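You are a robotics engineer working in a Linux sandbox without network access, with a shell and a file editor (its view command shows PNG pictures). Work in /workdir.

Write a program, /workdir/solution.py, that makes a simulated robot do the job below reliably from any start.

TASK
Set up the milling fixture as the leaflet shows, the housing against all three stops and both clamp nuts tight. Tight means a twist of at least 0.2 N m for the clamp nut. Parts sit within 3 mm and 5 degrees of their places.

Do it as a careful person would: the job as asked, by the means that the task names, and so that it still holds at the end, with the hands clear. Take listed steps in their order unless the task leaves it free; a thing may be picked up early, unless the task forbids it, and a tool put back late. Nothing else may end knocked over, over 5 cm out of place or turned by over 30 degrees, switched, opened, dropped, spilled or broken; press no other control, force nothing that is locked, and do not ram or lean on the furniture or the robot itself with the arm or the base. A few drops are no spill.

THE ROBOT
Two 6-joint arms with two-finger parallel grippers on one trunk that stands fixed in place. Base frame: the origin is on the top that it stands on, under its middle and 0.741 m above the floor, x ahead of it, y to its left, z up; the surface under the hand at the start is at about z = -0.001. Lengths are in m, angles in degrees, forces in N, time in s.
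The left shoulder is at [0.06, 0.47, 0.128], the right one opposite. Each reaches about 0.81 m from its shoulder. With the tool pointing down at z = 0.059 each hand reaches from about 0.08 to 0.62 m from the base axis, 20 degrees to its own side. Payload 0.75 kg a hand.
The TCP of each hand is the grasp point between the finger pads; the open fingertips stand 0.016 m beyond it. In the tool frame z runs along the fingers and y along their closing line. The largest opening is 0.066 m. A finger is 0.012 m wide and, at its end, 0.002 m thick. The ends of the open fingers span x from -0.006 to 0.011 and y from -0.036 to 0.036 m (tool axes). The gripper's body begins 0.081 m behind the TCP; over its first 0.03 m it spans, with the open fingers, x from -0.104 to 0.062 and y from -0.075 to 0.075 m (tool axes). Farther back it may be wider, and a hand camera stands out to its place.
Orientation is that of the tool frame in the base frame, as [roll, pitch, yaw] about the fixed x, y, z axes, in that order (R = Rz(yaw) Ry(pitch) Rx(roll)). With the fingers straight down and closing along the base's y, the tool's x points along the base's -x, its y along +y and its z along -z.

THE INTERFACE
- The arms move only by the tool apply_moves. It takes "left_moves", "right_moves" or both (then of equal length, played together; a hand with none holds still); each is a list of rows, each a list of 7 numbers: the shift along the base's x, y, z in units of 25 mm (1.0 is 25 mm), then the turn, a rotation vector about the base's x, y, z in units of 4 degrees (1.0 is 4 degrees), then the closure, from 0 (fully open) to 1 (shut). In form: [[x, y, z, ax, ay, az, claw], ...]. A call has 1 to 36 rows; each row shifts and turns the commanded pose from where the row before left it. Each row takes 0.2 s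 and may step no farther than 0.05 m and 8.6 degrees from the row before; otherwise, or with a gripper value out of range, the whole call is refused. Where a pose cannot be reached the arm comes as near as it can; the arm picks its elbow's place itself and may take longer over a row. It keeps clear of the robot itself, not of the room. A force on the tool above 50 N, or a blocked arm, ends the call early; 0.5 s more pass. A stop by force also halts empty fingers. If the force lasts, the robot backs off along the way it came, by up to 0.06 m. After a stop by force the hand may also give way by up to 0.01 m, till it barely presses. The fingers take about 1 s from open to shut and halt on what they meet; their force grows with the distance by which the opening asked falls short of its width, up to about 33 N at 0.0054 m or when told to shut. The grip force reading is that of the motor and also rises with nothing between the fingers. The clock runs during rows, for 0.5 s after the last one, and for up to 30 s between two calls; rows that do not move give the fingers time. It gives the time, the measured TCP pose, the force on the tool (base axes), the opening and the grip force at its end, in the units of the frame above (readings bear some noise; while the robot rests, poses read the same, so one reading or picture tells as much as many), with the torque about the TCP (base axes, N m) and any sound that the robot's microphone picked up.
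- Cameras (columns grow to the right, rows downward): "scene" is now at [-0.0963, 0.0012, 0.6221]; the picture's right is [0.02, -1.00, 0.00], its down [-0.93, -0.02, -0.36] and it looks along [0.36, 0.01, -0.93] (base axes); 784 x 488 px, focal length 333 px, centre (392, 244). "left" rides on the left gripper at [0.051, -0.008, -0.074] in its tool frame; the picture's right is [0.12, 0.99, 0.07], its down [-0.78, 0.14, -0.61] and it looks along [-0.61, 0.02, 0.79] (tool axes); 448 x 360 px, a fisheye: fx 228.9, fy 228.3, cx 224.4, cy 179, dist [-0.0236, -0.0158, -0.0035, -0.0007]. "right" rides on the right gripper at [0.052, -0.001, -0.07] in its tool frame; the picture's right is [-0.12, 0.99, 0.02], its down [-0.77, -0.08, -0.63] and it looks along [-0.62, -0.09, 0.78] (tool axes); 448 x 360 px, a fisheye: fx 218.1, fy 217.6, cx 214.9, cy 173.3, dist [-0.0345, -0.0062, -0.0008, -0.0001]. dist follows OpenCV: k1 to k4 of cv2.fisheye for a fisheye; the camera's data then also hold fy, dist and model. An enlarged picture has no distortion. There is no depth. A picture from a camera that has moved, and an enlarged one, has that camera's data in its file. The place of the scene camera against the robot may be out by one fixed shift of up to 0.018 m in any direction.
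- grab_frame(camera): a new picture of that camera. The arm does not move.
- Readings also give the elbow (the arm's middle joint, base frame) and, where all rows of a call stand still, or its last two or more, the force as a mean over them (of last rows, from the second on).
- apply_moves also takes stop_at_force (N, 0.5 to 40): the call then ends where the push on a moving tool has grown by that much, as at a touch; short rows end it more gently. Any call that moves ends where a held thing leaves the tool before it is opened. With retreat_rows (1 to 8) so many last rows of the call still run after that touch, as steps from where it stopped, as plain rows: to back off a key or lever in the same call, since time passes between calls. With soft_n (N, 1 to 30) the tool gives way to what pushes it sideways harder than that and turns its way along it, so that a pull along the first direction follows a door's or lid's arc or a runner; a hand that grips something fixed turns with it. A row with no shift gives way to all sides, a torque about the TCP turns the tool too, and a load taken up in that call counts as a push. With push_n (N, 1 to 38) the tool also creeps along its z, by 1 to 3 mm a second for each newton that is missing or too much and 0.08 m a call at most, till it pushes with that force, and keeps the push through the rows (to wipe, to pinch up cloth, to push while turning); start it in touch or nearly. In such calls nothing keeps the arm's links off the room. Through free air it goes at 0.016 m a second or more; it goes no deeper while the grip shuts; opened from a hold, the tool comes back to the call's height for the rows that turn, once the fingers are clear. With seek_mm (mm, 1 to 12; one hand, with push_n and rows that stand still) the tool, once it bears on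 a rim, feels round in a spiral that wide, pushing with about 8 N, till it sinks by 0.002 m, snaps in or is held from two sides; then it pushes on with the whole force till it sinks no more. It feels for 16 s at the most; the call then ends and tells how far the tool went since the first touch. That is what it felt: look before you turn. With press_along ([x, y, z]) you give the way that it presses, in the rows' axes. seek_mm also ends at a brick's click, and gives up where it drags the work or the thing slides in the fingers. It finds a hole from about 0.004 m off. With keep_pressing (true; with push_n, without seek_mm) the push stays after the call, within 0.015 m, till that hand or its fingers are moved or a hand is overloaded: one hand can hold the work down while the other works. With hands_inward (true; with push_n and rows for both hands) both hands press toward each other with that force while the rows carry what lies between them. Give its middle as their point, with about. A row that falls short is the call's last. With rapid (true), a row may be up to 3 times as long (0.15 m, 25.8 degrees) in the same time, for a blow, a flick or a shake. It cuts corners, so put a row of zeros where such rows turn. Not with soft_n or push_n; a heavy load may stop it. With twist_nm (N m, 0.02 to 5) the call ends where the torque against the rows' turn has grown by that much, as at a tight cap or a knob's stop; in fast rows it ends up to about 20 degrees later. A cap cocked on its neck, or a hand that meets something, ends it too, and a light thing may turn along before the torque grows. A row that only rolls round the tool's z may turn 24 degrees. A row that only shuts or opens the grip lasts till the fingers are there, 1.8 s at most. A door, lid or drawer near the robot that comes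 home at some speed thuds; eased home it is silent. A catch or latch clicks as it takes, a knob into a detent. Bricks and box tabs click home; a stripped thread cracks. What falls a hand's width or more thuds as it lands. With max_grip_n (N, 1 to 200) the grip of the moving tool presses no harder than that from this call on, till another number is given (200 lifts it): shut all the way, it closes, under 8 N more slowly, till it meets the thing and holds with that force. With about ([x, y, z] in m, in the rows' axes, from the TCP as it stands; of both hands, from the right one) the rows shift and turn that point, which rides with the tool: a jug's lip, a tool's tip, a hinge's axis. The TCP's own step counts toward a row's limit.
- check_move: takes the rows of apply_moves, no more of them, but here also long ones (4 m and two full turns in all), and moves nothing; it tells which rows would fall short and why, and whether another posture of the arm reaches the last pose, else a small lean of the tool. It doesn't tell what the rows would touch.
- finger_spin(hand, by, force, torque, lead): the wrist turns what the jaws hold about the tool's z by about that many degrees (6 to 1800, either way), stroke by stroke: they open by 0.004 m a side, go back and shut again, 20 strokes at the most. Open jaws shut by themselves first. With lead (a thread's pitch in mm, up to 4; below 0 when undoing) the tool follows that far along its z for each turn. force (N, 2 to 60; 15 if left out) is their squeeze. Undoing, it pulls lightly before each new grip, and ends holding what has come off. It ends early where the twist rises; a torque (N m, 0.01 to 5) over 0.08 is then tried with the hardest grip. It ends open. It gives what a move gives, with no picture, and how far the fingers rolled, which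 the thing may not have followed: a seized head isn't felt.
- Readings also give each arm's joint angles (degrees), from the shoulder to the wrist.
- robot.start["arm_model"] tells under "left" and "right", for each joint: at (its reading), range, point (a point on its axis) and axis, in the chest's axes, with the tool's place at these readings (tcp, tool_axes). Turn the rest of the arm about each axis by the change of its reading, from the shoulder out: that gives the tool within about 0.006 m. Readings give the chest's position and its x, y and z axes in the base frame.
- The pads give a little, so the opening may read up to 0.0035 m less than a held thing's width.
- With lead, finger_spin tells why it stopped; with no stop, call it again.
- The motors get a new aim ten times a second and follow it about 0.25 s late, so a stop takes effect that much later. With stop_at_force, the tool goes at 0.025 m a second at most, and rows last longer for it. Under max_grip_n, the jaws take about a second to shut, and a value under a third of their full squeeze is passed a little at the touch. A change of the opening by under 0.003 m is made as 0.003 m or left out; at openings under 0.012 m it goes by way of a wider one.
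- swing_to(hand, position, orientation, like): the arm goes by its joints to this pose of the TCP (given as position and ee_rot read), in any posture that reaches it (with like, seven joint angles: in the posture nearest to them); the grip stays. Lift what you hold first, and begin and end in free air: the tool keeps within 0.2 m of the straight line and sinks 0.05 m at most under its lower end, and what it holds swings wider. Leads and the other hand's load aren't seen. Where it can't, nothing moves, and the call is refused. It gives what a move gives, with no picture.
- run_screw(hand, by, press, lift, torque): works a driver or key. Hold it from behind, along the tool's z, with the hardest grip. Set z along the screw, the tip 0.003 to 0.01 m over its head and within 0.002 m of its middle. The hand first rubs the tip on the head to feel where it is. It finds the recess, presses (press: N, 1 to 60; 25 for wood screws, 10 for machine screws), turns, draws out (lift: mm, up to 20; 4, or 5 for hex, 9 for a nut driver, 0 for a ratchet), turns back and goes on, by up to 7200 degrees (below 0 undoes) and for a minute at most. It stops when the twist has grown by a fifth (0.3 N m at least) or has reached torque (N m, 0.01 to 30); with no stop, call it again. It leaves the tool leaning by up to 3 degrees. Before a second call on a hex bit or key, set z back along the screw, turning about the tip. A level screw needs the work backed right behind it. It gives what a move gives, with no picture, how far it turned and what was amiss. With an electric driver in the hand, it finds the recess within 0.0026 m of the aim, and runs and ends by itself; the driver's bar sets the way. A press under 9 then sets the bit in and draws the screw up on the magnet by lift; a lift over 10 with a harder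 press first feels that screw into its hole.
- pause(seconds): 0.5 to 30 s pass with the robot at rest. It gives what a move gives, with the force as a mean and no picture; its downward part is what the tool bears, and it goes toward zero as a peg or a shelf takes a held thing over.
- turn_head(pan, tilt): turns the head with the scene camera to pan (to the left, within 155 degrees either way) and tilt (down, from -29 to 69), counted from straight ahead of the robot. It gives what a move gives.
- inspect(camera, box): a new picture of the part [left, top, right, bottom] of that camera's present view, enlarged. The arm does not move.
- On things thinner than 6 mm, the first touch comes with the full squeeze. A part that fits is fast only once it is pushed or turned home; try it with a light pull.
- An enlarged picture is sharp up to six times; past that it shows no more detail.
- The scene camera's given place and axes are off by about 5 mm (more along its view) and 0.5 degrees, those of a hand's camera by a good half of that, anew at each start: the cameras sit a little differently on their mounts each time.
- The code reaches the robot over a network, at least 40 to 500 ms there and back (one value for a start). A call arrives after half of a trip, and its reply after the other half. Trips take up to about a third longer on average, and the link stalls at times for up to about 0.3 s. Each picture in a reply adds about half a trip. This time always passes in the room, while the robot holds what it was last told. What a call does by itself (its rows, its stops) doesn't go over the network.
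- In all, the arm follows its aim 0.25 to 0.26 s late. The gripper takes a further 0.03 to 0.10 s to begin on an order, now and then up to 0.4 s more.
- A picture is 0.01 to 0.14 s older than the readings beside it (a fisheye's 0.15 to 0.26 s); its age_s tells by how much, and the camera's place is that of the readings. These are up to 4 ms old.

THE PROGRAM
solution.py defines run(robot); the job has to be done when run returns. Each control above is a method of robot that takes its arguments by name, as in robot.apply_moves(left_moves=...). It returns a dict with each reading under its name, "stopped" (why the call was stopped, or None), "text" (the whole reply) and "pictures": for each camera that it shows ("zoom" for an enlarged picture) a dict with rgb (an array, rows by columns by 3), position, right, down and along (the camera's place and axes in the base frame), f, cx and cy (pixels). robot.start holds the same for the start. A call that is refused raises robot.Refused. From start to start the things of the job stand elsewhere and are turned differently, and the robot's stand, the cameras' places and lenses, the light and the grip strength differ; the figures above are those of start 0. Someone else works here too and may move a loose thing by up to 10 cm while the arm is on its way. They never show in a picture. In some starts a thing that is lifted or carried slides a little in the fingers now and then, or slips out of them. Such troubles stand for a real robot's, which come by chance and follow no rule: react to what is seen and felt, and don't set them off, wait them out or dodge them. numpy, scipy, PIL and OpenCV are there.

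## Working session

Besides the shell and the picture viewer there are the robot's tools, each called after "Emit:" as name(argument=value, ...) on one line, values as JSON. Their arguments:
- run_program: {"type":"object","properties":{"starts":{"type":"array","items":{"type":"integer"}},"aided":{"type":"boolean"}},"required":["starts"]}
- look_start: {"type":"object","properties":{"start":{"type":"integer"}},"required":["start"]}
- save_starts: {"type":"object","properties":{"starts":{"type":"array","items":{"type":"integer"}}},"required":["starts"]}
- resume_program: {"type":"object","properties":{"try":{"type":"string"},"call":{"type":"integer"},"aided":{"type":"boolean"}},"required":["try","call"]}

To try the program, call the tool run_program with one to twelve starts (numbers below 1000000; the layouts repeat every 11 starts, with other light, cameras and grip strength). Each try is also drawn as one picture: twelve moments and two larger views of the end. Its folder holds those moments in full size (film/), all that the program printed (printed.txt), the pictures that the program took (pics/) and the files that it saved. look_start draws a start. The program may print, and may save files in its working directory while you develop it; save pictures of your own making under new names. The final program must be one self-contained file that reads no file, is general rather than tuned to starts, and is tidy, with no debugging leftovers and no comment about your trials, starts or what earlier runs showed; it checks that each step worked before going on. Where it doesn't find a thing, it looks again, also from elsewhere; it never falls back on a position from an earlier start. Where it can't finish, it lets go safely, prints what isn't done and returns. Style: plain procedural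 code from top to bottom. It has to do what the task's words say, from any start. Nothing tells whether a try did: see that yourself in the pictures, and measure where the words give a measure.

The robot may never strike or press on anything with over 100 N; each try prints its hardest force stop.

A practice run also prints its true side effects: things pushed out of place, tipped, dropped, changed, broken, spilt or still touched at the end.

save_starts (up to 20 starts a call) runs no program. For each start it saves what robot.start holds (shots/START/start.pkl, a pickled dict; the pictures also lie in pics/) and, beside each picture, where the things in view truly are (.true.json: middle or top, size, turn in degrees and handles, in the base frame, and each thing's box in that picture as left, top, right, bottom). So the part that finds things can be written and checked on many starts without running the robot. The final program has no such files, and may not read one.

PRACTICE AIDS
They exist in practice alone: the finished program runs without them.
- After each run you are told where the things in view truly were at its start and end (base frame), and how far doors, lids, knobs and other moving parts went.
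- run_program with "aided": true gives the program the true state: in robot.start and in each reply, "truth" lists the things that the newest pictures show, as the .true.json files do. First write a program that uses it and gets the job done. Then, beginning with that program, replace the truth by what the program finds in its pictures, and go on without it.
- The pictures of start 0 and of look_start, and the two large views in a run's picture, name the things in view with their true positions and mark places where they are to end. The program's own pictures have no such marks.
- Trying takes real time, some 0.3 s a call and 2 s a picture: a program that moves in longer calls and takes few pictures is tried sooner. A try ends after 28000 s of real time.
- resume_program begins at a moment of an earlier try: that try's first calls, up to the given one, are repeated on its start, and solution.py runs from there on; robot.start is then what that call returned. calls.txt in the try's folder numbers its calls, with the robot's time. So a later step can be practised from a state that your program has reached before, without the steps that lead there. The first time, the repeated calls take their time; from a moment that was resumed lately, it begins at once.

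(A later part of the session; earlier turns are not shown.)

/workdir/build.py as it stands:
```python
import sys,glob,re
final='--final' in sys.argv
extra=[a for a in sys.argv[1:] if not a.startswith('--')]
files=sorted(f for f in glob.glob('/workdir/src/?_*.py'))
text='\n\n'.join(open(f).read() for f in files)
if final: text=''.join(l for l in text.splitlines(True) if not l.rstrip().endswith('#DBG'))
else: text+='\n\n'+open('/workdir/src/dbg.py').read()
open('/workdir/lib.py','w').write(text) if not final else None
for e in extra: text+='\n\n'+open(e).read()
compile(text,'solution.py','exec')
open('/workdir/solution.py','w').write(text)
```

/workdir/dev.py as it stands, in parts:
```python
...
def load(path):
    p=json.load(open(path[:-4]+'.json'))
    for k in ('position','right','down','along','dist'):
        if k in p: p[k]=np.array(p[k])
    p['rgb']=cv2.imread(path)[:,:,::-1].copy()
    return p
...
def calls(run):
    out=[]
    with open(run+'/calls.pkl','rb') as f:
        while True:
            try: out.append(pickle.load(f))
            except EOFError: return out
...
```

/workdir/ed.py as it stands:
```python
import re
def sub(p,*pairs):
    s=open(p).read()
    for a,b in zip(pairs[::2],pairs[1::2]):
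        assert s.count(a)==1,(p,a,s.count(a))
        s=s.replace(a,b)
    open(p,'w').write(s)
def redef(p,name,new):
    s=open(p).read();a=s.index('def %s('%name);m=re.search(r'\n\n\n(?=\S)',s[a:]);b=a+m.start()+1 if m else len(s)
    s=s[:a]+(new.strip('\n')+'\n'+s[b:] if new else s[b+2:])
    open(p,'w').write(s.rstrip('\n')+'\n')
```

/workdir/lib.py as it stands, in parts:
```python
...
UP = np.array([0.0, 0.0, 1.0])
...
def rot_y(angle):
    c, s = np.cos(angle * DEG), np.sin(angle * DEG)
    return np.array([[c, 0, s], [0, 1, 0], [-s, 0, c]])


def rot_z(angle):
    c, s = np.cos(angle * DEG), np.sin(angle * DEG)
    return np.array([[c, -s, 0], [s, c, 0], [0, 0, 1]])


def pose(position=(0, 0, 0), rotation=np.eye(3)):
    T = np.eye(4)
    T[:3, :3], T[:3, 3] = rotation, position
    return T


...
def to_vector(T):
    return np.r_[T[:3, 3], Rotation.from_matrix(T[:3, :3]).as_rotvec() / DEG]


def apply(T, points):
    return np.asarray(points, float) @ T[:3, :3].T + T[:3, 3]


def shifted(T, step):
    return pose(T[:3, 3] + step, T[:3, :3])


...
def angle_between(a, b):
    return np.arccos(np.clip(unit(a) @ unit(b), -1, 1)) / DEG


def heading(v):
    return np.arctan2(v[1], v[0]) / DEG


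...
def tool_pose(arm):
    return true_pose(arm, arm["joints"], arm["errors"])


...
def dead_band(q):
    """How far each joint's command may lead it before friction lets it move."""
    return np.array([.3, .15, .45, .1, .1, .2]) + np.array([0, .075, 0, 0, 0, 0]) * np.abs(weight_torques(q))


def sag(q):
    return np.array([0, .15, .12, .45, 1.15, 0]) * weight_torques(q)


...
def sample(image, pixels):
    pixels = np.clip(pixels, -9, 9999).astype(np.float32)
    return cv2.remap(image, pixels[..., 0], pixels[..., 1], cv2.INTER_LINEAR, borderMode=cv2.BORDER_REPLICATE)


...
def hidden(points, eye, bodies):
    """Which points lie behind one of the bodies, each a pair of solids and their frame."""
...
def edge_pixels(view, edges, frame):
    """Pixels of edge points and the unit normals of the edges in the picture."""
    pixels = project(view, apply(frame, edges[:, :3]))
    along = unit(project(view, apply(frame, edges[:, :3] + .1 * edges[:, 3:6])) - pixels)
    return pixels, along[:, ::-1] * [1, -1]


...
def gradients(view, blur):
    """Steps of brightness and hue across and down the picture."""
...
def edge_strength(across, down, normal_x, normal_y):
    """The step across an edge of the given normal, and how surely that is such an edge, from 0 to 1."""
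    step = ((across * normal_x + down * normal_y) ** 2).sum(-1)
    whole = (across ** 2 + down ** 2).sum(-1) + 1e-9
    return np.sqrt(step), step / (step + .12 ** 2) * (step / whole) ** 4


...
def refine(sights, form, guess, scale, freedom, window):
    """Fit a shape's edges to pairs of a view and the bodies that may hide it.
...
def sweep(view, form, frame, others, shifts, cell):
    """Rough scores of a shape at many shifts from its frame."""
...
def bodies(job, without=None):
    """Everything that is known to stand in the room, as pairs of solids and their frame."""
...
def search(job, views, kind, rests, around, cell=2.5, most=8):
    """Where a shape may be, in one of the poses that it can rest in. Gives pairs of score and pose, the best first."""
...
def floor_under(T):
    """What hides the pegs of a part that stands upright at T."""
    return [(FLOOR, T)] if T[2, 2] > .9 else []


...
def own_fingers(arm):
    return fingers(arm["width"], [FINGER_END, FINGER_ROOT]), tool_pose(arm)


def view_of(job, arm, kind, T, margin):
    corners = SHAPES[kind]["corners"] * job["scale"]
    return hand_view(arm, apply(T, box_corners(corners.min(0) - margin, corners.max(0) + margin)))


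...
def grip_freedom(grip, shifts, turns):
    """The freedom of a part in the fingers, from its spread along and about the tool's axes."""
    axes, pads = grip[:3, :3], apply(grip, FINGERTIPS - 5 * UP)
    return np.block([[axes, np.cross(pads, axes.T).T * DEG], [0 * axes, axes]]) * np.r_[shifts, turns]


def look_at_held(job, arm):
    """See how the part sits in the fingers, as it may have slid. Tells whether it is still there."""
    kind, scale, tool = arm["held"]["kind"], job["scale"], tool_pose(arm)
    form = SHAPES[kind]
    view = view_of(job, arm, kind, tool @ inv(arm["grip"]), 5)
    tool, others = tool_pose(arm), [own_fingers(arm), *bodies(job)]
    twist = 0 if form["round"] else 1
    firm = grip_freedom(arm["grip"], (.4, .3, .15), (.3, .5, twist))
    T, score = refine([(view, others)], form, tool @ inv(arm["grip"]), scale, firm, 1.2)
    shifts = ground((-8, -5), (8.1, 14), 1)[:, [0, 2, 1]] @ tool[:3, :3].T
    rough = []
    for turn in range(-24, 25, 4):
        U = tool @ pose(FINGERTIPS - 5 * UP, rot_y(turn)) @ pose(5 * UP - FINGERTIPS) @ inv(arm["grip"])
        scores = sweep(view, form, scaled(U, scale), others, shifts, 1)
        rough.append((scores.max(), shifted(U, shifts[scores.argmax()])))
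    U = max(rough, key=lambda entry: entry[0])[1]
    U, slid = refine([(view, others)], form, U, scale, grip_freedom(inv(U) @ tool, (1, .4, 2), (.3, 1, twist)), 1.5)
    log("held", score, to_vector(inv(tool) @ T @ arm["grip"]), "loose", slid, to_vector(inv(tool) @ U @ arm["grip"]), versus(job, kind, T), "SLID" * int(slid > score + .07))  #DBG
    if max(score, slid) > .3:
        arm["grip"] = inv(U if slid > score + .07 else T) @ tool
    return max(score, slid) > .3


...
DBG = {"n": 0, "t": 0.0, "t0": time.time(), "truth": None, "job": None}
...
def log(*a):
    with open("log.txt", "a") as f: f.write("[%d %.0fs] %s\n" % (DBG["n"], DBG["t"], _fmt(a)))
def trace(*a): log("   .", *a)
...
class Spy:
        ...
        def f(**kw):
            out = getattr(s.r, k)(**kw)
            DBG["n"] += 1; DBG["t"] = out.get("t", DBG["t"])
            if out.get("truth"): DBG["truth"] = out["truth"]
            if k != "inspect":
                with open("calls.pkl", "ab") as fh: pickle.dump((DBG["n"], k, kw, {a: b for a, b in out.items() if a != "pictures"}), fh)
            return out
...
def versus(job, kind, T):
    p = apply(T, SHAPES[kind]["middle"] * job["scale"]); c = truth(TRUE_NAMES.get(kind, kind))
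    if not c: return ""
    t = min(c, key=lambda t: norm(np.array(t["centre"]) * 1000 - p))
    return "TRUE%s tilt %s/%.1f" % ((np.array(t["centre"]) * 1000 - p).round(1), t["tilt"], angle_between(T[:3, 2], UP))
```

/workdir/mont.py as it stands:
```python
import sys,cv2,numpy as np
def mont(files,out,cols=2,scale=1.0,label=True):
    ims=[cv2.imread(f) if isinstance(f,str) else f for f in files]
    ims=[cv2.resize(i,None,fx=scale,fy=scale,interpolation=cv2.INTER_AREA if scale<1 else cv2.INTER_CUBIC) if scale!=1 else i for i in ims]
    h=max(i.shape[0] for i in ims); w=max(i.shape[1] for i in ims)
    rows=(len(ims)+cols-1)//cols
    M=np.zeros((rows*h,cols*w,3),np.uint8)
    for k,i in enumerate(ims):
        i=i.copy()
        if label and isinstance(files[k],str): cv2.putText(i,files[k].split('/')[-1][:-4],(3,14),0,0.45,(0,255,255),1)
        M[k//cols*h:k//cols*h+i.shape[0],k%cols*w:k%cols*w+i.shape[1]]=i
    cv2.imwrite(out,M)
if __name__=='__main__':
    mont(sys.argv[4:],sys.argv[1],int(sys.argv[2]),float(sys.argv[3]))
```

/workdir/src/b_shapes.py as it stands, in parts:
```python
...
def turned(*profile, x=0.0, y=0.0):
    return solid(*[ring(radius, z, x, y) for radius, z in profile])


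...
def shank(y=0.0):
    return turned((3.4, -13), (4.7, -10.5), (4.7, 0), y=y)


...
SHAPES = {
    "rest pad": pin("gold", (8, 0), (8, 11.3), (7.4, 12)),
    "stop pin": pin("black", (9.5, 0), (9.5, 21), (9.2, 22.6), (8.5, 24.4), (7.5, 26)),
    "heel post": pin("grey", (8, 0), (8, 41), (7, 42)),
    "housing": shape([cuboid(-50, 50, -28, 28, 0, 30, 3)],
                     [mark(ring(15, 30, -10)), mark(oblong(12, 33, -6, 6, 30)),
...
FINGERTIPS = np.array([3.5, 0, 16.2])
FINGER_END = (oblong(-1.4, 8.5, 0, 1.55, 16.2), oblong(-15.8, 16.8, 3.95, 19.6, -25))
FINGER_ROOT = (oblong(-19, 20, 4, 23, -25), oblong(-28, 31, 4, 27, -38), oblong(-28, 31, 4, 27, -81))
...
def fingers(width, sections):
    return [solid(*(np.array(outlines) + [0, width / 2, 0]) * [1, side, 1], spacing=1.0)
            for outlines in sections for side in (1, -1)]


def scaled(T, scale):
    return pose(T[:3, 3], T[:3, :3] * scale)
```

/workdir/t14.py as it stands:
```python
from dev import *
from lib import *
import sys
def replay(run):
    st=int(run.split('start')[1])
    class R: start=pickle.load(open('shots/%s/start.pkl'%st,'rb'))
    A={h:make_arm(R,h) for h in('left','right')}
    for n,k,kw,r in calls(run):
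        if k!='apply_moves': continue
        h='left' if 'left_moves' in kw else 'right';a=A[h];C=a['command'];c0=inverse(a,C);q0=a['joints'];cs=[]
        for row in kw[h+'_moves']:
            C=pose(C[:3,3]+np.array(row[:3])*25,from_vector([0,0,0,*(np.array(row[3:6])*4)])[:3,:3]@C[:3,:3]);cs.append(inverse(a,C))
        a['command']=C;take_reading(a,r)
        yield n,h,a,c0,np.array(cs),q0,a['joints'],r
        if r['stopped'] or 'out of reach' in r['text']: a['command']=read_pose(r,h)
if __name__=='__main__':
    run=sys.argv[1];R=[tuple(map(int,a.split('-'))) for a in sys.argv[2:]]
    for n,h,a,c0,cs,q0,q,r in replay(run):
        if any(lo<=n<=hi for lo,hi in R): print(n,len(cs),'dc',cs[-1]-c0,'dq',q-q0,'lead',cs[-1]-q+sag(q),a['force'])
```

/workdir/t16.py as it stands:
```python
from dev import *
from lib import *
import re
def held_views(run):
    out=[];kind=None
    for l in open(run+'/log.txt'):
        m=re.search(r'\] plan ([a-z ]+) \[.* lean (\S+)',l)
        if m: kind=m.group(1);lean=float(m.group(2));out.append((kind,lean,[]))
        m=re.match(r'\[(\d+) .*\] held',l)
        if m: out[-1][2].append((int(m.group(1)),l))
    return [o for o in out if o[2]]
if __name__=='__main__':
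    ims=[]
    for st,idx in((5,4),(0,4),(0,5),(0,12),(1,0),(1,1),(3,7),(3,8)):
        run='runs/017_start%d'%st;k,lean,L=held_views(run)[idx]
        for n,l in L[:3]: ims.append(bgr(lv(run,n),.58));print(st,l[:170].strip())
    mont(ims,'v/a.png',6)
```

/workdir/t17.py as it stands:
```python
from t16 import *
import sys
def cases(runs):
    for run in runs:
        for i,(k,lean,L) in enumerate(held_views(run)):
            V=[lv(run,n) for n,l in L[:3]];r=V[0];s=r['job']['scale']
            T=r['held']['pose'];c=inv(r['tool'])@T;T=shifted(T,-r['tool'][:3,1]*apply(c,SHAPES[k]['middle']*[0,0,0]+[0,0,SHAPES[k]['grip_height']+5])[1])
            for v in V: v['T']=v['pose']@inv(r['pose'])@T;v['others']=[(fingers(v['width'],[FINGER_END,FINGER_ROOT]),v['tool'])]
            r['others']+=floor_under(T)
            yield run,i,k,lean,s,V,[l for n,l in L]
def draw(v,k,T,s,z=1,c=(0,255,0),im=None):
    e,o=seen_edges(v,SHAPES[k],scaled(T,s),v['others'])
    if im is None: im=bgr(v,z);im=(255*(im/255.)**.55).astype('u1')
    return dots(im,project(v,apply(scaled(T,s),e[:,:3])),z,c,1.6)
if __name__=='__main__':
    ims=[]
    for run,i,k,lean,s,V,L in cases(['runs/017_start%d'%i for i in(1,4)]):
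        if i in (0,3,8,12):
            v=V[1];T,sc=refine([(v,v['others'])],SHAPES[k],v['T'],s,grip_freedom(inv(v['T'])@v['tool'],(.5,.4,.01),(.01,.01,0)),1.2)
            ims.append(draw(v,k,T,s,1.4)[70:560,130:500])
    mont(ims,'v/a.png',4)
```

View /workdir/v/a.png

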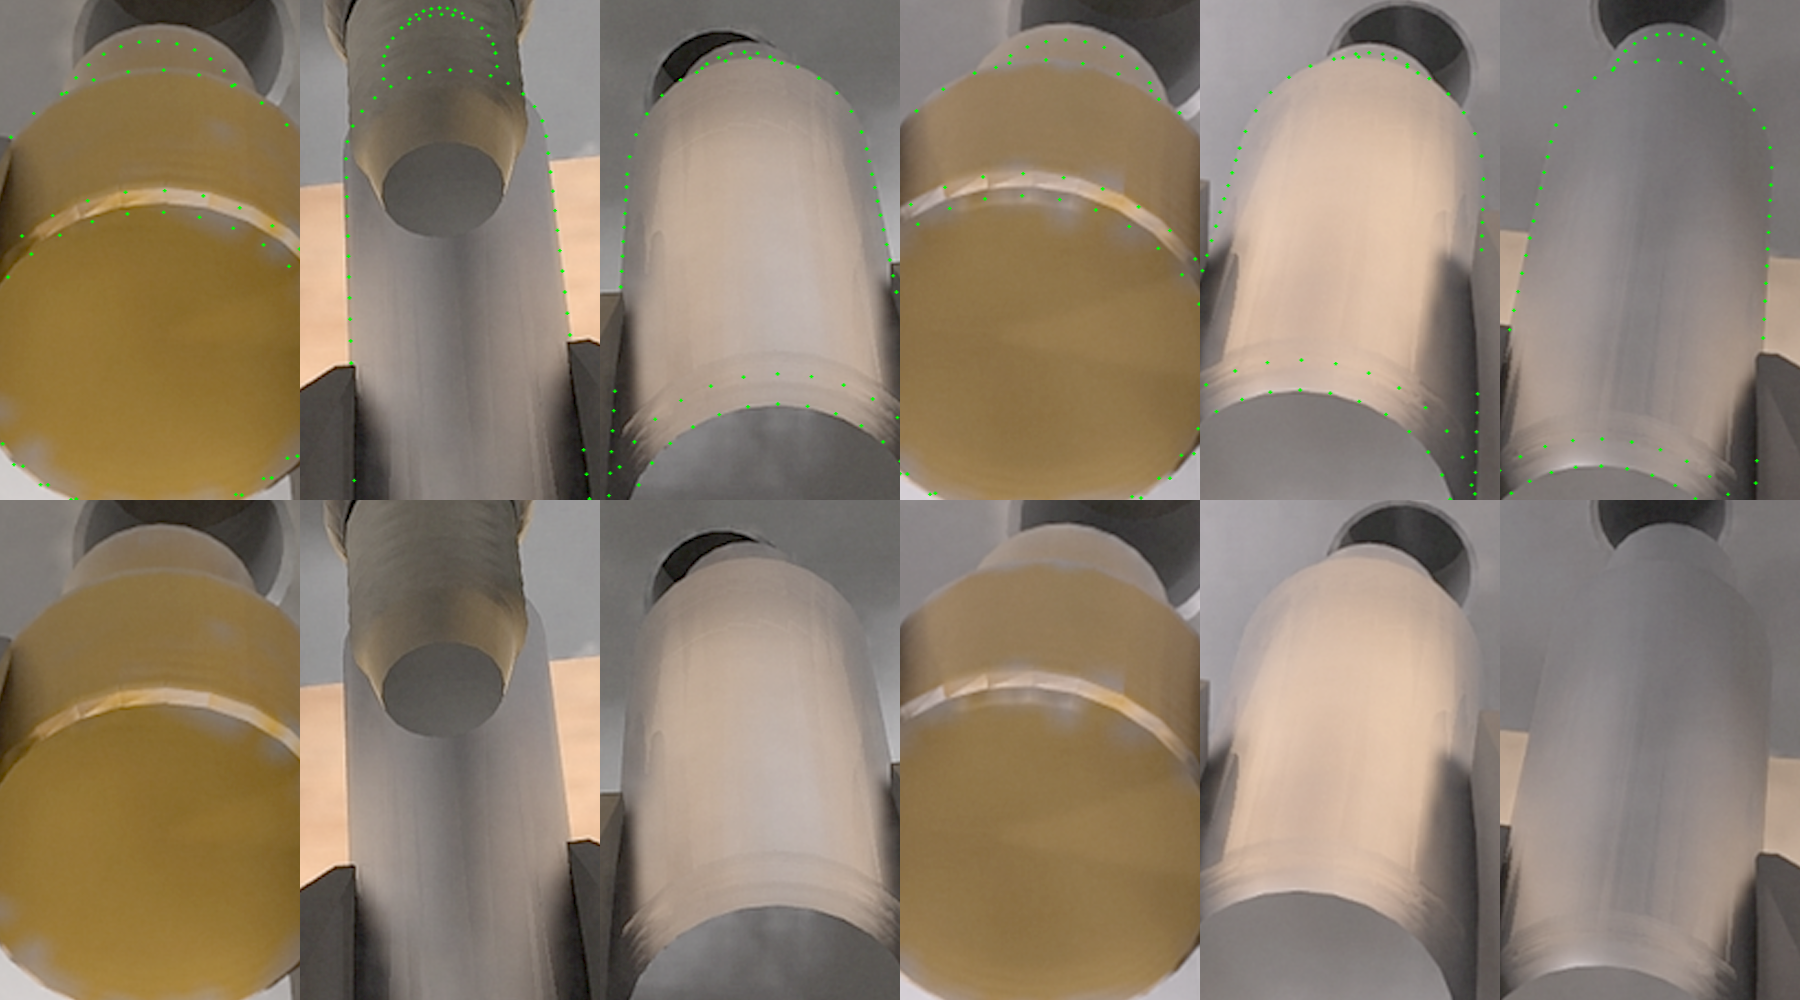

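```bash
cd /workdir && cat > t22.py <<'E'
from t17 import *
D={}
for run,i,k,lean,s,V,L in cases(['runs/017_start%d'%i for i in range(6)]):
    if k in('rest pad','heel post','stop pin'):
        form=dict(SHAPES[k]);form['edges']=form['solids'][0]['edges'];r=V[0]
        T0,s0=refine([(r,r['others'])],form,r['T'],s,grip_freedom(inv(r['T'])@r['tool'],(.6,.5,.1),(.3,.3,0)),1.2)
        for v in V[1:]:
            T=v['pose']@inv(r['pose'])@T0
            F=np.c_[grip_freedom(inv(T)@v['tool'],(.08,.15,.05),(.2,.3,0)),[0,0,2,0,0,0]]
            D.setdefault((k,lean>0),[]).append((v,refine([(v,v['others'])],form,T,s,F,2)[0],s))
r=np.arange(3,6.5,.1)
for k in D:
  print(k,len(D[k]))
  for z in (-11,-12,-12.5,-13,-13.5,-14,-15):
    out=''
    for angs in((-10,0,10),(-50,-40,40,50)):
      A=[]
      for v,T,s in D[k]:
        a0=heading(apply(inv(T),v['pose'][:3,3]))
        for a in angs:
            d=rot_z(a0+a);P=d[:,0]*r[:,None]+UP*z
            px,nm=edge_pixels(v,np.c_[P,0*P+d[:,1]],scaled(T,s))
            st,q=edge_strength(*(sample(g,px[None]) for g in gradients(v,.8)),nm[None,:,:1],nm[None,:,1:]);A.append(st[0]/(st[0]+.2)*~hidden(apply(scaled(T,s),P),v['pose'][:3,3],[(SHAPES[k[0]]['solids'][:1],scaled(T,s*1.04))]))
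      m=np.mean(A,0);out+='  r %.1f (%.2f)'%(r[m.argmax()],m.max())
    print('  z',z,out)
E
python3 t22.py
```

```text
('rest pad', False) 34
  z -11   r 5.3 (0.69)  r 5.2 (0.56)
  z -12   r 4.9 (0.69)  r 4.9 (0.57)
  z -12.5   r 4.7 (0.69)  r 4.8 (0.58)
  z -13   r 4.5 (0.68)  r 4.6 (0.57)
  z -13.5   r 4.3 (0.68)  r 4.5 (0.58)
  z -14   r 4.1 (0.67)  r 4.3 (0.58)
  z -15   r 3.7 (0.64)  r 4.0 (0.56)
('stop pin', False) 24
  z -11   r 5.9 (0.41)  r 6.4 (0.16)
  z -12   r 5.5 (0.37)  r 6.3 (0.22)
  z -12.5   r 5.4 (0.38)  r 6.1 (0.24)
  z -13   r 5.2 (0.36)  r 6.2 (0.23)
  z -13.5   r 5.0 (0.35)  r 6.2 (0.26)
  z -14   r 4.9 (0.35)  r 6.1 (0.25)
  z -15   r 4.4 (0.33)  r 5.2 (0.25)
('stop pin', True) 10
  z -11   r 3.0 (0.00)  r 3.0 (0.00)
  z -12   r 3.0 (0.00)  r 3.0 (0.00)
  z -12.5   r 3.0 (0.00)  r 3.0 (0.00)
  z -13   r 3.0 (0.00)  r 3.0 (0.00)
  z -13.5   r 3.0 (0.00)  r 3.0 (0.00)
  z -14   r 3.0 (0.00)  r 3.0 (0.00)
  z -15   r 3.0 (0.00)  r 3.0 (0.00)
('heel post', True) 8
  z -11   r 5.3 (0.46)  r 5.2 (0.49)
  z -12   r 4.8 (0.51)  r 4.8 (0.50)
  z -12.5   r 4.5 (0.52)  r 4.7 (0.50)
  z -13   r 4.2 (0.53)  r 4.4 (0.49)
  z -13.5   r 3.9 (0.52)  r 4.2 (0.46)
  z -14   r 3.6 (0.50)  r 3.9 (0.44)
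  z -15   r 3.1 (0.42)  r 3.5 (0.39)
('heel post', False) 12
  z -11   r 5.1 (0.67)  r 5.2 (0.55)
  z -12   r 4.8 (0.68)  r 4.9 (0.60)
  z -12.5   r 4.6 (0.68)  r 4.7 (0.61)
  z -13   r 4.4 (0.67)  r 4.6 (0.62)
  z -13.5   r 4.3 (0.68)  r 4.5 (0.61)
  z -14   r 4.1 (0.68)  r 4.3 (0.61)
  z -15   r 3.8 (0.67)  r 4.2 (0.61)
('rest pad', True) 2
  z -11   r 5.3 (0.64)  r 5.2 (0.56)
  z -12   r 4.7 (0.64)  r 4.7 (0.59)
  z -12.5   r 4.3 (0.63)  r 4.5 (0.59)
  z -13   r 4.0 (0.63)  r 4.2 (0.60)
  z -13.5   r 3.7 (0.64)  r 4.0 (0.60)
  z -14   r 3.4 (0.63)  r 3.7 (0.60)
  z -15   r 3.0 (0.46)  r 3.1 (0.61)
```

```bash
cd /workdir && cat > e.py <<'E'
from ed import *
sub('src/b_shapes.py','turned((3.4, -13), (4.7, -10.5), (4.7, 0), y=y)','turned((3.9, -13), (4.87, -12), (4.87, 0), y=y)',
 '(8, 11.3), (7.4, 12)','(8, 11.5), (7.6, 12)')
redef('src/j_look.py','look_at_held','''
def fit_held(view, others, form, tool, grip, scale):
    """The pose of a part that was in a grip and may have slid down or swung in it, and how well that fits."""
    def best_fit(turns, across, shifts, tilt):
        steps = np.array([x * tool[:3, 0] - z * UP for x in across for z in np.arange(-5, 14, .7)])
        rough = []
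        for turn in turns:
            U = tool @ pose(FINGERTIPS - 5 * UP, rot_y(turn)) @ pose(5 * UP - FINGERTIPS) @ inv(grip)
            scores = sweep(view, form, scaled(U, scale), others, steps, .7) - .003 * norm(steps, axis=1)
            rough.append((scores.max(), shifted(U, steps[scores.argmax()])))
        U = max(rough, key=lambda entry: entry[0])[1]
        freedom = np.c_[grip_freedom(inv(U) @ tool, shifts, (.2, tilt, .3 * (not form["round"]))), np.eye(6)[2] * 2]
        return refine([(view, others)], form, U, scale, freedom, 1.3)

    slid = best_fit([0], [0], (.06, .15, .05), .3)
    swung = best_fit(range(-24, 25, 3), range(-4, 5), (.5, .3, .05), 1)
    trace("held", slid[1], to_vector(inv(tool) @ slid[0] @ grip), "swung", swung[1], to_vector(inv(tool) @ swung[0] @ grip), "SWUNG" * int(swung[1] > slid[1] + .12))  #DBG
    return swung if swung[1] > slid[1] + .12 else slid


def look_at_held(job, arm, resting=False):
    """See how the part sits in the fingers, before it is lifted or after. Tells whether it is still there."""
    kind, scale = arm["held"]["kind"], job["scale"]
    form = SHAPES[kind]
    view = view_of(job, arm, kind, tool_pose(arm) @ inv(arm["grip"]), 5)
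    tool, others = tool_pose(arm), [own_fingers(arm), *bodies(job)]
    if resting:
        T = tool @ inv(arm["grip"])
        freedom = grip_freedom(arm["grip"], (.6, .5, .1), (.3, .3, 1 - form["round"]))
        T, score = refine([(view, others + floor_under(T))], form, T, scale, freedom, 1.2)
    else:
        T, score = fit_held(view, others, form, tool, arm["grip"], scale)
    log("held", score, to_vector(inv(tool) @ T @ arm["grip"]), versus(job, kind, T))  #DBG
    if score > .3:
        arm["grip"] = inv(T) @ tool
    return score > .3
''')
E
python3 e.py && python3 build.py && cat > t20.py <<'E'
from t17 import *
import lib,time
lib.trace=lambda *a:OUT.append('%.2f z%4.1f / %.2f x%4.1f p%5.1f %s'%(a[1],a[2][2],a[4],a[5][0],a[5][4],a[6]))
runs=['runs/017_start%d'%i for i in range(6)]
for run,i,k,lean,s,V,L in cases(runs):
    form=SHAPES[k];r=V[0];tw=0 if form['round'] else 1;OUT=[]
    T0,s0=refine([(r,r['others'])],form,r['T'],s,grip_freedom(inv(r['T'])@r['tool'],(.6,.5,.1),(.3,.3,tw)),1.2)
    g=inv(T0)@r['tool'];t0=time.time()
    for l in L[1:]:
        v=lv(run,int(l[1:].split()[0]));J=dict(v['job'],arms=[{'held':None,'shoulder':np.array([60,470,0])}]);J['things']=[t for t in J['things'] if t['done']]
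        T,sc=fit_held(v,[(fingers(v['width'],[FINGER_END,FINGER_ROOT]),v['tool'])]+bodies(J),form,v['tool'],g,s);g=inv(T)@v['tool']
        m=re.search(r'tilt (\S+)/',l);OUT[-1]+=' t%s/%.0f'%(m and m.group(1),angle_between(T[:3,2],UP))
    if len(L)>3 or 'SW' in ''.join(OUT): print(run[-1],i,k,lean,'%.1fs'%((time.time()-t0)/len(OUT)),' | '.join(OUT))
E
python3 t20.py
```

```text
0 13 nut 0.0 0.2s 0.60 z 0.1 / 0.61 x 0.2 p -0.3  t0/0 | 0.57 z-0.0 / 0.48 x 0.2 p -5.9  t0/0 | 0.57 z-0.1 / 0.50 x 0.3 p -5.8  t0/1 | 0.33 z-6.4 / 0.48 x-3.3 p -3.2 SWUNG t9/3
1 1 rest pad 0.0 0.1s 0.80 z 0.1 / 0.80 x 0.1 p -0.1  t4/4 | 0.79 z-0.0 / 0.79 x 0.1 p -0.0  t4/4 | 0.77 z-0.1 / 0.77 x 0.1 p -0.0  t3/3
1 7 heel post 24.0 0.2s 0.66 z-0.1 / 0.68 x 0.1 p -0.1  t0/0 | 0.62 z 0.0 / 0.63 x 0.1 p -0.1  t1/0 | 0.64 z-0.0 / 0.66 x 0.1 p -0.1  t1/1
1 10 strap 24.0 0.2s 0.62 z 0.0 / 0.64 x 0.6 p -0.2  t0/0 | 0.62 z 0.0 / 0.66 x 0.7 p -0.3  t0/0 | 0.60 z-0.0 / 0.62 x 0.6 p -0.1  t0/0
1 12 nut 0.0 0.2s 0.64 z-0.2 / 0.56 x 0.4 p -2.5  t0/0 | 0.65 z-0.0 / 0.61 x 0.4 p -2.5  t0/0 | 0.65 z-0.2 / 0.67 x 0.4 p -2.5  t0/0 | 0.44 z 3.8 / 0.65 x 1.8 p -3.4 SWUNG t5/3 | 0.52 z-0.8 / 0.69 x-1.1 p  0.2 SWUNG t7/5 | 0.68 z-0.6 / 0.67 x-0.4 p -2.7  t0/1 | 0.55 z 1.8 / 0.64 x 1.3 p -5.9  t6/1
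2 11 strap 0.0 0.2s 0.72 z 0.0 / 0.73 x 0.2 p -0.1  t0/0 | 0.70 z-0.0 / 0.71 x 0.2 p -0.1  t0/0 | 0.70 z 0.0 / 0.72 x 0.2 p -0.1  t1/0
3 4 stop pin 0.0 0.2s 0.67 z-0.1 / 0.68 x-0.1 p -0.3  t0/0 | 0.72 z 0.1 / 0.72 x-0.1 p -0.1  t0/0 | 0.68 z-0.0 / 0.69 x-0.1 p -0.1  t1/1 | 0.69 z-0.0 / 0.69 x-0.0 p -0.1  t1/0
3 9 setting block 12.0 0.2s 0.80 z 0.1 / 0.81 x 0.1 p  0.2  t1/0 | 0.79 z-0.1 / 0.79 x 0.1 p  0.1  t0/0 | 0.80 z-0.0 / 0.80 x 0.1 p  0.0  t1/1
3 13 nut 0.0 0.2s 0.54 z-0.1 / 0.57 x 0.2 p  0.0  t1/1 | 0.56 z 0.1 / 0.56 x 0.2 p -0.4  t0/0 | 0.48 z-1.9 / 0.59 x-2.4 p -3.0  t0/1 | 0.51 z 0.0 / 0.69 x-1.4 p -3.5 SWUNG t3/5
4 2 rest pad 0.0 0.1s 0.67 z-0.1 / 0.67 x 0.0 p -0.0  t0/0 | 0.66 z 0.2 / 0.66 x-0.0 p -0.1  t0/0 | 0.68 z-0.1 / 0.68 x 0.0 p -0.1  t0/0
4 4 stop pin 0.0 0.2s 0.69 z-0.1 / 0.70 x 0.0 p -0.3  t1/1 | 0.70 z 0.0 / 0.71 x 0.1 p -0.1  t0/0 | 0.69 z 0.0 / 0.70 x 0.1 p -0.3  t0/0
4 8 heel post 12.0 0.2s 0.62 z-0.0 / 0.62 x 0.1 p -0.2  t0/0 | 0.59 z 0.0 / 0.59 x 0.1 p -0.1  t0/0 | 0.49 z 0.0 / 0.58 x 1.1 p -2.8  t2/0 | 0.46 z-0.0 / 0.56 x 0.6 p -2.3  t3/1
4 12 nut 0.0 0.2s 0.61 z 0.1 / 0.61 x 0.0 p -0.0  t0/1 | 0.62 z-0.0 / 0.60 x-0.4 p -2.6  t0/0 | 0.58 z-0.9 / 0.52 x-0.7 p -5.9  t1/1 | 0.64 z 1.2 / 0.60 x-0.3 p -2.6  t0/1 | 0.52 z 2.3 / 0.67 x 1.2 p -0.3 SWUNG t0/1
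```

```bash
cd /workdir && cat > t23.py <<'E'
from dev import *
from lib import *
import sys
run=sys.argv[1];a,b=map(int,sys.argv[2].split('-'))
L={}
for l in open(run+'/log.txt'):
    if l[0]=='[' and l[1].isdigit(): L.setdefault(int(l[1:].split()[0]),[]).append(l.split(']',1)[1].strip()[:90])
for n,k,kw,r in calls(run):
    if a<=n<=b:
        t=r.get('truth') or []
        print(n,k,r['stopped'] and r['stopped'][:30],' || '.join(L.get(n,[])),[(x['name'],x['centre'],x['tilt']) for x in t if 'nut' in x['name']])
E
python3 t23.py runs/017_start3 570-608 | cut -c1-220; grep -A75 "plan nut" runs/017_start3/log.txt | grep "held\|plate" | cut -c1-30,140-260; python3 - <<'E'
import json
for t in json.load(open('/workdir/shots/3/pics/000_scene.true.json')):
    if 'nut' in str(t) or 'plate' in str(t): print(t)
E
```

```text
570 apply_moves None  [('clamp nut', [0.081, 0.139, 0.003], 0), ('clamp nut', [0.19, -0.107, 0.116], 1)]
573 apply_moves None  [('clamp nut', [0.081, 0.139, 0.003], 0), ('clamp nut', [0.189, -0.108, 0.094], 0)]
576 apply_moves None  [('clamp nut', [0.081, 0.139, 0.003], 0), ('clamp nut', [0.189, -0.107, 0.09], 0)]
577 apply_moves None  [('clamp nut', [0.081, 0.139, 0.003], 0), ('clamp nut', [0.191, -0.105, 0.089], 0)]
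578 apply_moves None  [('clamp nut', [0.081, 0.139, 0.003], 0), ('clamp nut', [0.191, -0.105, 0.09], 1)]
579 apply_moves None  [('clamp nut', [0.081, 0.139, 0.003], 0), ('clamp nut', [0.191, -0.107, 0.09], 0)]
580 apply_moves None  [('clamp nut', [0.081, 0.139, 0.003], 0), ('clamp nut', [0.19, -0.107, 0.089], 0)]
581 apply_moves None  [('clamp nut', [0.081, 0.139, 0.003], 0), ('clamp nut', [0.19, -0.107, 0.088], 0)]
582 apply_moves None  [('clamp nut', [0.081, 0.139, 0.003], 0), ('clamp nut', [0.19, -0.105, 0.09], 0)]
583 apply_moves None  [('clamp nut', [0.081, 0.139, 0.003], 0), ('clamp nut', [0.191, -0.104, 0.089], 0)]
584 apply_moves None . settled 9 [-0.53 -0.53] -0.00 tilt [ 0.26 -0.39  0.27] [('clamp nut', [0.081, 0.139, 0.003], 0), ('clamp nut', [0.191, -0.105, 0.09], 1)]
585 apply_moves None . feel [-0.71  0.01  9.  ] 2.73 [-1.  -1.4  7.2] [('clamp nut', [0.081, 0.139, 0.003], 0), ('clamp nut', [0.19, -0.104, 0.086], 3)]
586 apply_moves None . feel [-0.81  0.01  9.  ] 5.74 [-2.1 -3.9 11.8] || MISSED 1 9.00 [('clamp nut', [0.081, 0.139, 0.003], 0), ('clamp nut', [0.19, -0.104, 0.086], 3)]
587 apply_moves stopped in row 4 (right hand): STOP right stopped in row 4 (right hand): the force on the tool passed its limit at 50 N ( [('clamp nut', [0.081, 0.139, 0.003], 0), ('clamp nut', [0.19, -0.106, 0.084], 0)]
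590 apply_moves None  [('clamp nut', [0.081, 0.139, 0.003], 0), ('clamp nut', [0.19, -0.105, 0.093], 1)]
591 apply_moves None  [('clamp nut', [0.081, 0.139, 0.003], 0), ('clamp nut', [0.191, -0.107, 0.095], 2)]
592 apply_moves None  [('clamp nut', [0.081, 0.139, 0.003], 0), ('clamp nut', [0.192, -0.106, 0.095], 2)]
593 apply_moves None  [('clamp nut', [0.081, 0.139, 0.003], 0), ('clamp nut', [0.192, -0.107, 0.092], 2)]
594 apply_moves None  [('clamp nut', [0.081, 0.139, 0.003], 0), ('clamp nut', [0.192, -0.109, 0.092], 3)]
595 apply_moves None  [('clamp nut', [0.081, 0.139, 0.003], 0), ('clamp nut', [0.192, -0.108, 0.092], 3)]
596 apply_moves None . settled 7 [-0.46 -0.16] -1.08 tilt [-0.01  0.2   0.09] [('clamp nut', [0.081, 0.139, 0.003], 0), ('clamp nut', [0.192, -0.107, 0.092], 2)]
597 apply_moves None . feel [ 0.81 -0.06  8.45] 1.10 [-0.8 -3.7  0.4] [('clamp nut', [0.081, 0.139, 0.003], 0), ('clamp nut', [0.192, -0.107, 0.086], 3)]
598 apply_moves None . feel [0.81 0.21 8.44] 4.10 [-0.1  0.5 10.4] || MISSED 2 8.44 [('clamp nut', [0.081, 0.139, 0.003], 0), ('clamp nut', [0.192, -0.107, 0.086], 3)]
599 apply_moves None  [('clamp nut', [0.081, 0.139, 0.003], 0), ('clamp nut', [0.193, -0.107, 0.095], 3)]
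602 apply_moves None  [('clamp nut', [0.081, 0.139, 0.003], 0), ('clamp nut', [0.193, -0.104, 0.093], 3)]
603 apply_moves None  [('clamp nut', [0.081, 0.139, 0.003], 0), ('clamp nut', [0.192, -0.104, 0.092], 3)]
604 apply_moves None  [('clamp nut', [0.081, 0.139, 0.003], 0), ('clamp nut', [0.192, -0.104, 0.092], 3)]
605 apply_moves None . settled 4 [-0.35  0.09] -0.21 tilt [ 0.19 -0.38 -0.18] [('clamp nut', [0.081, 0.139, 0.003], 0), ('clamp nut', [0.192, -0.105, 0.091], 3)]
606 apply_moves None . feel [-0.92  0.23  6.44] -0.05 [1.1 0.8 2.3] [('clamp nut', [0.081, 0.139, 0.003], 0), ('clamp nut', [0.19, -0.106, 0.084], 0)]
607 apply_moves None . feel [-0.97  0.29  6.4 ] 2.92 [-2.4 -3.9  2.2] [('clamp nut', [0.081, 0.139, 0.003], 0), ('clamp nut', [0.19, -0.106, 0.084], 0)]
608 apply_moves None . feel [-0.99  0.24  6.39] 5.92 [-4.4 -5.5  7.4] || checkpoint 608 [('clamp nut', [0.081, 0.139, 0.003], 0), ('clamp nut', [0.19, -0.106, 0.084], 0)]
[534 691s] held 0.56 [ 0.12  0 
[539 703s] held 0.55 [0.06 0.0 
[541 705s] held 0.51 [ 0.   -0 0/0.4 
[566 741s] held 0.56 [-0.34 -0 
[571 748s] held 0.48 [-0.13  0 
[572 748s] plate 0.75 [-0.02  
[574 751s] held 0.49 [ 0.14  0 
[575 751s] plate 0.82 [ 0.38  
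[588 765s] held 0.30 [-0.13 -0 SLID
[589 765s] plate 0.83 [ 0.2   
[600 778s] held 0.61 [ 0.29  0
[601 778s] plate 0.82 [-0.01  
```

```bash
cd /workdir && python3 t14.py runs/017_start3 573-608 && cat > t24.py <<'E'
from t14 import *
import re
for st in range(6):
    run='runs/017_start%d'%st
    S=[(int(m.group(1)),int(m.group(2))) for m in re.finditer(r'\[(\d+) \d+s\]\s+\. settled (\d+)',open(run+'/log.txt').read())]
    free={n-i for n,k in S for i in range(k)}
    D={}
    for n,h,a,c0,cs,q0,q,r in replay(run):
        if n in free: D.setdefault(h,[]).append(np.r_[q-q0,cs[-1]-q+sag(q),dead_band(q)])
    for h in D:
        A=np.array(D[h]);o=''
        for j in range(5):
            p=A[A[:,j]>.12];m=A[A[:,j]<-.12]
            o+=' | %.2f(%.2f) c%.2f sd%.2f'%((np.median(p[:,6+j])-np.median(m[:,6+j]))/2,np.median(A[:,12+j]),(np.median(p[:,6+j])+np.median(m[:,6+j]))/2,p[:,6+j].std())
        print(st,h[0],len(A),o)
    print('   attempts',np.bincount([k for n,k in S]))
E
python3 t24.py 2>/dev/null
```

```text
573 5 dc [ 0.03  1.47  2.33  0.18 -3.38 -0.39] dq [ 0.2   1.33  2.67  0.   -3.5  -0.1 ] lead [ 0.39  0.5   0.04  0.33  0.23 -0.1 ] [0.  0.5 1. ]
576 1 dc [-0.6   0.55 -0.5   0.01 -0.69 -0.15] dq [-0.12  0.67 -0.04  0.18 -0.37 -0.28] lead [-0.09  0.39 -0.43  0.15 -0.1   0.03] [-1.5 -2.5  0.2]
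577 1 dc [-0.1   0.04 -0.06 -0.11 -0.3  -0.19] dq [-0.12  0.06  0.03  0.07 -0.67 -0.05] lead [-0.07  0.38 -0.52 -0.02  0.28 -0.11] [-1.1 -1.4 -0.5]
578 1 dc [-0.1  -1.21 -0.01 -0.    0.14 -0.07] dq [-0.04 -0.07 -0.01 -0.18 -0.04 -0.18] lead [-0.12 -0.77 -0.52  0.15  0.47 -0.  ] [ 1.   3.2 -1.6]
579 1 dc [ 0.03 -0.11  1.06  0.   -0.05  0.03] dq [-0.01 -0.18  0.29 -0.04  0.1   0.11] lead [-0.08 -0.71  0.25  0.19  0.31 -0.08] [1.  2.2 0.3]
580 1 dc [ 0.62  1.3  -0.98  0.    0.22  0.42] dq [ 0.09  0.03 -0.02 -0.06  0.07  0.11] lead [ 0.45  0.56 -0.71  0.26  0.46  0.23] [-0.2 -3.2 -1.1]
581 1 dc [ 0.01  0.17 -0.24 -0.    0.08  0.01] dq [0.02 0.13 0.   0.19 0.12 0.06] lead [ 0.44  0.6  -0.96  0.06  0.41  0.19] [-1.3 -4.3 -0.4]
582 1 dc [-0.05  0.05 -0.39 -0.07  0.22 -0.02] dq [ 0.08  0.26 -0.62 -0.06  0.45  0.1 ] lead [ 0.31  0.4  -0.73  0.05  0.18  0.07] [-1.6 -4.1 -0.6]
583 1 dc [-0.55 -1.15  0.86 -0.01 -0.31 -0.29] dq [-0.1   0.03  0.13 -0.07 -0.58 -0.28] lead [-0.14 -0.78  0.    0.11  0.46  0.05] [ 0.9  3.3 -0.5]
584 1 dc [-0.01 -0.24  0.09 -0.    0.15 -0.01] dq [-0.02 -0.22  0.01 -0.08  0.16  0.11] lead [-0.14 -0.79  0.09  0.19  0.45 -0.07] [ 2.2  4.  -0.7]
585 4 dc [ 0.    2.23  0.01 -0.    0.02  0.  ] dq [ 0.08  0.6   0.05  0.12  0.2  -0.05] lead [-0.22  0.85  0.05  0.07  0.26 -0.02] [-1.  -1.4  7.2]
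586 1 dc [-0.01  0.44 -0.04 -0.15 -0.19  0.35] dq [ 0.01 -0.01  0.01  0.   -0.    0.01] lead [-0.24  1.29 -0.   -0.08  0.08  0.32] [-2.1 -3.9 11.8]
587 8 dc [ 0.08 -2.61 -1.65  0.12  1.76 -0.04] dq [-0.    0.05  0.11 -0.29  0.24  0.61] lead [-0.15 -1.37 -1.76  0.34  1.59 -0.32] [-0.1  1.8 -2.1]
590 1 dc [ 2.06  2.21 -6.01 -3.54  7.57  2.88] dq [ 1.72  2.32 -5.02 -3.23  7.07  1.96] lead [ 0.34  0.84 -0.54 -0.3   0.39  0.92] [-0.6 -1.  -1.5]
591 1 dc [-0.58  0.25  0.74 -0.38  0.29  0.1 ] dq [ 0.06  0.02 -0.26 -0.44  0.79  0.45] lead [-0.31  1.07  0.46 -0.24 -0.12  0.57] [ 0.1 -1.   0.3]
592 1 dc [-0.15  0.14  0.45 -0.03 -0.59 -0.15] dq [-0.14 -0.03  0.05 -0.   -0.38 -0.04] lead [-0.32  1.24  0.86 -0.26 -0.33  0.46] [-1.1  1.9  1.7]
593 1 dc [ 0.03  0.13  0.45 -0.19 -0.33  0.51] dq [-0.01  0.06  0.49 -0.15 -0.52  0.06] lead [-0.28  1.31  0.82 -0.31 -0.14  0.91] [0.3 0.3 1.9]
594 1 dc [ 0.63  0.01  0.   -0.1   0.17  0.1 ] dq [ 0.03  0.01  0.05 -0.33  0.45  0.21] lead [ 0.32  1.31  0.77 -0.07 -0.42  0.79] [ 0.  -1.5  0. ]
595 1 dc [ 0.14  0.17 -1.07  0.02  0.29  0.24] dq [ 0.11  0.22 -0.25  0.04  0.17  0.1 ] lead [ 0.35  1.27 -0.05 -0.1  -0.3   0.93] [-0.7 -2.3 -1.6]
596 1 dc [ 0.04  0.13 -0.13  0.01  0.04  0.03] dq [ 0.02 -0.05 -0.03 -0.05 -0.19  0.02] lead [ 0.37  1.45 -0.14 -0.04 -0.06  0.95] [-0.1 -3.1 -1. ]
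597 2 dc [-0.    1.03  0.01  0.    0.02 -0.  ] dq [ 0.08  1.01 -0.2  -0.1   0.09  0.28] lead [ 0.29  1.48  0.06  0.05 -0.15  0.67] [-0.8 -3.7  0.4]
598 3 dc [-0.6   0.44  0.9   0.   -0.19 -0.4 ] dq [ 0.04  0.1  -0.14 -0.05  0.12  0.05] lead [-0.35  1.82  1.1   0.1  -0.47  0.22] [-0.1  0.5 10.4]
599 8 dc [ 0.12 -2.16 -2.15 -0.13  1.84  0.21] dq [-0.14 -0.43 -1.22  0.13  1.83 -0.19] lead [-0.1   0.09  0.17 -0.15 -0.46  0.61] [ 0.3 -0.4 -2.2]
602 1 dc [ 0.58  1.51  0.87  0.22 -0.81  0.42] dq [ 0.11  0.2   0.16 -0.03 -0.97  0.22] lead [ 0.38  1.41  0.89  0.1  -0.29  0.81] [0.9 1.4 0.7]
603 1 dc [ 0.1  -1.34  0.4   0.01 -0.49  0.26] dq [ 0.07  0.02  0.26  0.01 -0.27  0.09] lead [ 0.41  0.06  1.03  0.11 -0.51  0.98] [ 1.5  3.6 -1.8]
604 1 dc [ 0.05 -0.1   0.15  0.01 -0.04  0.05] dq [0. 0. 0. 0. 0. 0.] lead [ 0.46 -0.04  1.18  0.11 -0.55  1.03] [ 2.1  2.4 -1.7]
605 1 dc [ 0.05 -0.1   0.15  0.01 -0.04  0.05] dq [ 0.04 -0.05  0.13 -0.05  0.01  0.06] lead [ 0.47 -0.09  1.2   0.17 -0.61  1.03] [ 1.2  3.3 -0.2]
606 4 dc [-0.    2.29  0.01  0.    0.02 -0.  ] dq [ 0.17  0.5   0.73  0.03 -0.73  0.17] lead [0.29 1.7  0.46 0.14 0.13 0.86] [1.1 0.8 2.3]
607 2 dc [-0.6   0.44 -0.9  -0.03  0.21 -0.39] dq [ 0.01  0.27 -0.35  0.01  0.45  0.01] lead [-0.32  1.88 -0.08  0.11 -0.11  0.46] [-2.4 -3.9  2.2]
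608 1 dc [ 0.    0.44  0.   -0.03  0.01  0.  ] dq [-0.01  0.09 -0.12  0.03  0.17 -0.02] lead [-0.3   2.23  0.04  0.05 -0.27  0.47] [-4.4 -5.5  7.4]
0 l 55  | 0.21(0.30) c0.10 sd0.17 | 0.60(0.70) c-0.32 sd0.33 | 0.24(0.45) c0.11 sd0.30 | -0.00(0.10) c-0.13 sd0.14 | -0.02(0.10) c-0.02 sd0.34
0 r 62  | 0.30(0.30) c-0.07 sd0.11 | 0.56(0.63) c-0.14 sd0.24 | 0.45(0.45) c-0.16 sd0.30 | 0.06(0.10) c0.12 sd0.17 | 0.02(0.10) c-0.07 sd0.28
   attempts [ 1 12 12  7  7  2  0  2  1]
1 l 76  | 0.21(0.30) c-0.04 sd0.07 | 0.65(0.65) c0.08 sd0.43 | 0.35(0.45) c-0.00 sd0.62 | -0.02(0.10) c-0.25 sd0.18 | 0.04(0.10) c-0.17 sd0.24
1 r 53  | 0.30(0.30) c-0.01 sd0.11 | 0.67(0.67) c-0.45 sd0.26 | 0.36(0.45) c-0.03 sd0.38 | -0.10(0.10) c0.28 sd0.25 | -0.05(0.10) c0.09 sd0.25
   attempts [ 3 12 12  8  3  4  5  1]
2 l 44  | 0.19(0.30) c-0.21 sd0.24 | 0.43(0.50) c-0.57 sd0.78 | 0.52(0.45) c-0.52 sd0.30 | 0.01(0.10) c-0.10 sd0.11 | 0.22(0.10) c1.09 sd0.66
2 r 42  | 0.33(0.30) c0.16 sd0.22 | 0.47(0.59) c0.17 sd0.15 | 0.43(0.45) c-0.02 sd0.26 | 0.01(0.10) c-0.01 sd0.09 | -0.02(0.10) c-0.41 sd0.36
   attempts [ 4 14 10  5  3  5]
3 l 56  | 0.28(0.30) c-0.01 sd0.14 | 0.45(0.75) c-0.22 sd0.39 | 0.51(0.45) c-0.43 sd0.52 | -0.01(0.10) c-0.20 sd0.13 | -0.03(0.10) c0.45 sd0.34
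3 r 63  | 0.29(0.30) c0.04 sd0.29 | 0.65(0.61) c-0.31 sd0.37 | 0.43(0.45) c0.00 sd0.41 | 0.04(0.10) c0.04 sd0.18 | 0.01(0.10) c-0.08 sd0.32
   attempts [10 10  8  7  6  2  0  3  1  1]
4 l 65  | 0.20(0.30) c0.00 sd0.12 | 0.98(0.69) c-0.58 sd0.54 | 0.50(0.45) c0.97 sd0.90 | -0.04(0.10) c-0.23 sd0.13 | -0.04(0.10) c-0.98 sd0.48
4 r 38  | 0.20(0.30) c0.12 sd0.08 | 0.76(0.77) c-0.34 sd0.25 | 0.57(0.45) c-0.27 sd0.42 | 0.08(0.10) c-0.02 sd0.07 | 0.16(0.10) c0.23 sd0.33
   attempts [ 5 15  9  8  6  1  0  0  1  1]
5 l 20  | 0.22(0.30) c0.33 sd0.00 | 0.45(0.62) c-0.28 sd0.28 | 0.38(0.45) c-0.64 sd0.23 | -0.07(0.10) c-0.17 sd0.01 | -0.05(0.10) c0.84 sd0.25
5 r 9  | nan(0.30) cnan sd0.00 | 0.58(0.61) c-0.57 sd0.09 | 0.53(0.45) c-0.05 sd0.26 | nan(0.10) cnan sdnan | -0.02(0.10) c0.31 sd0.14
   attempts [2 4 4 1 2 0 1]
```

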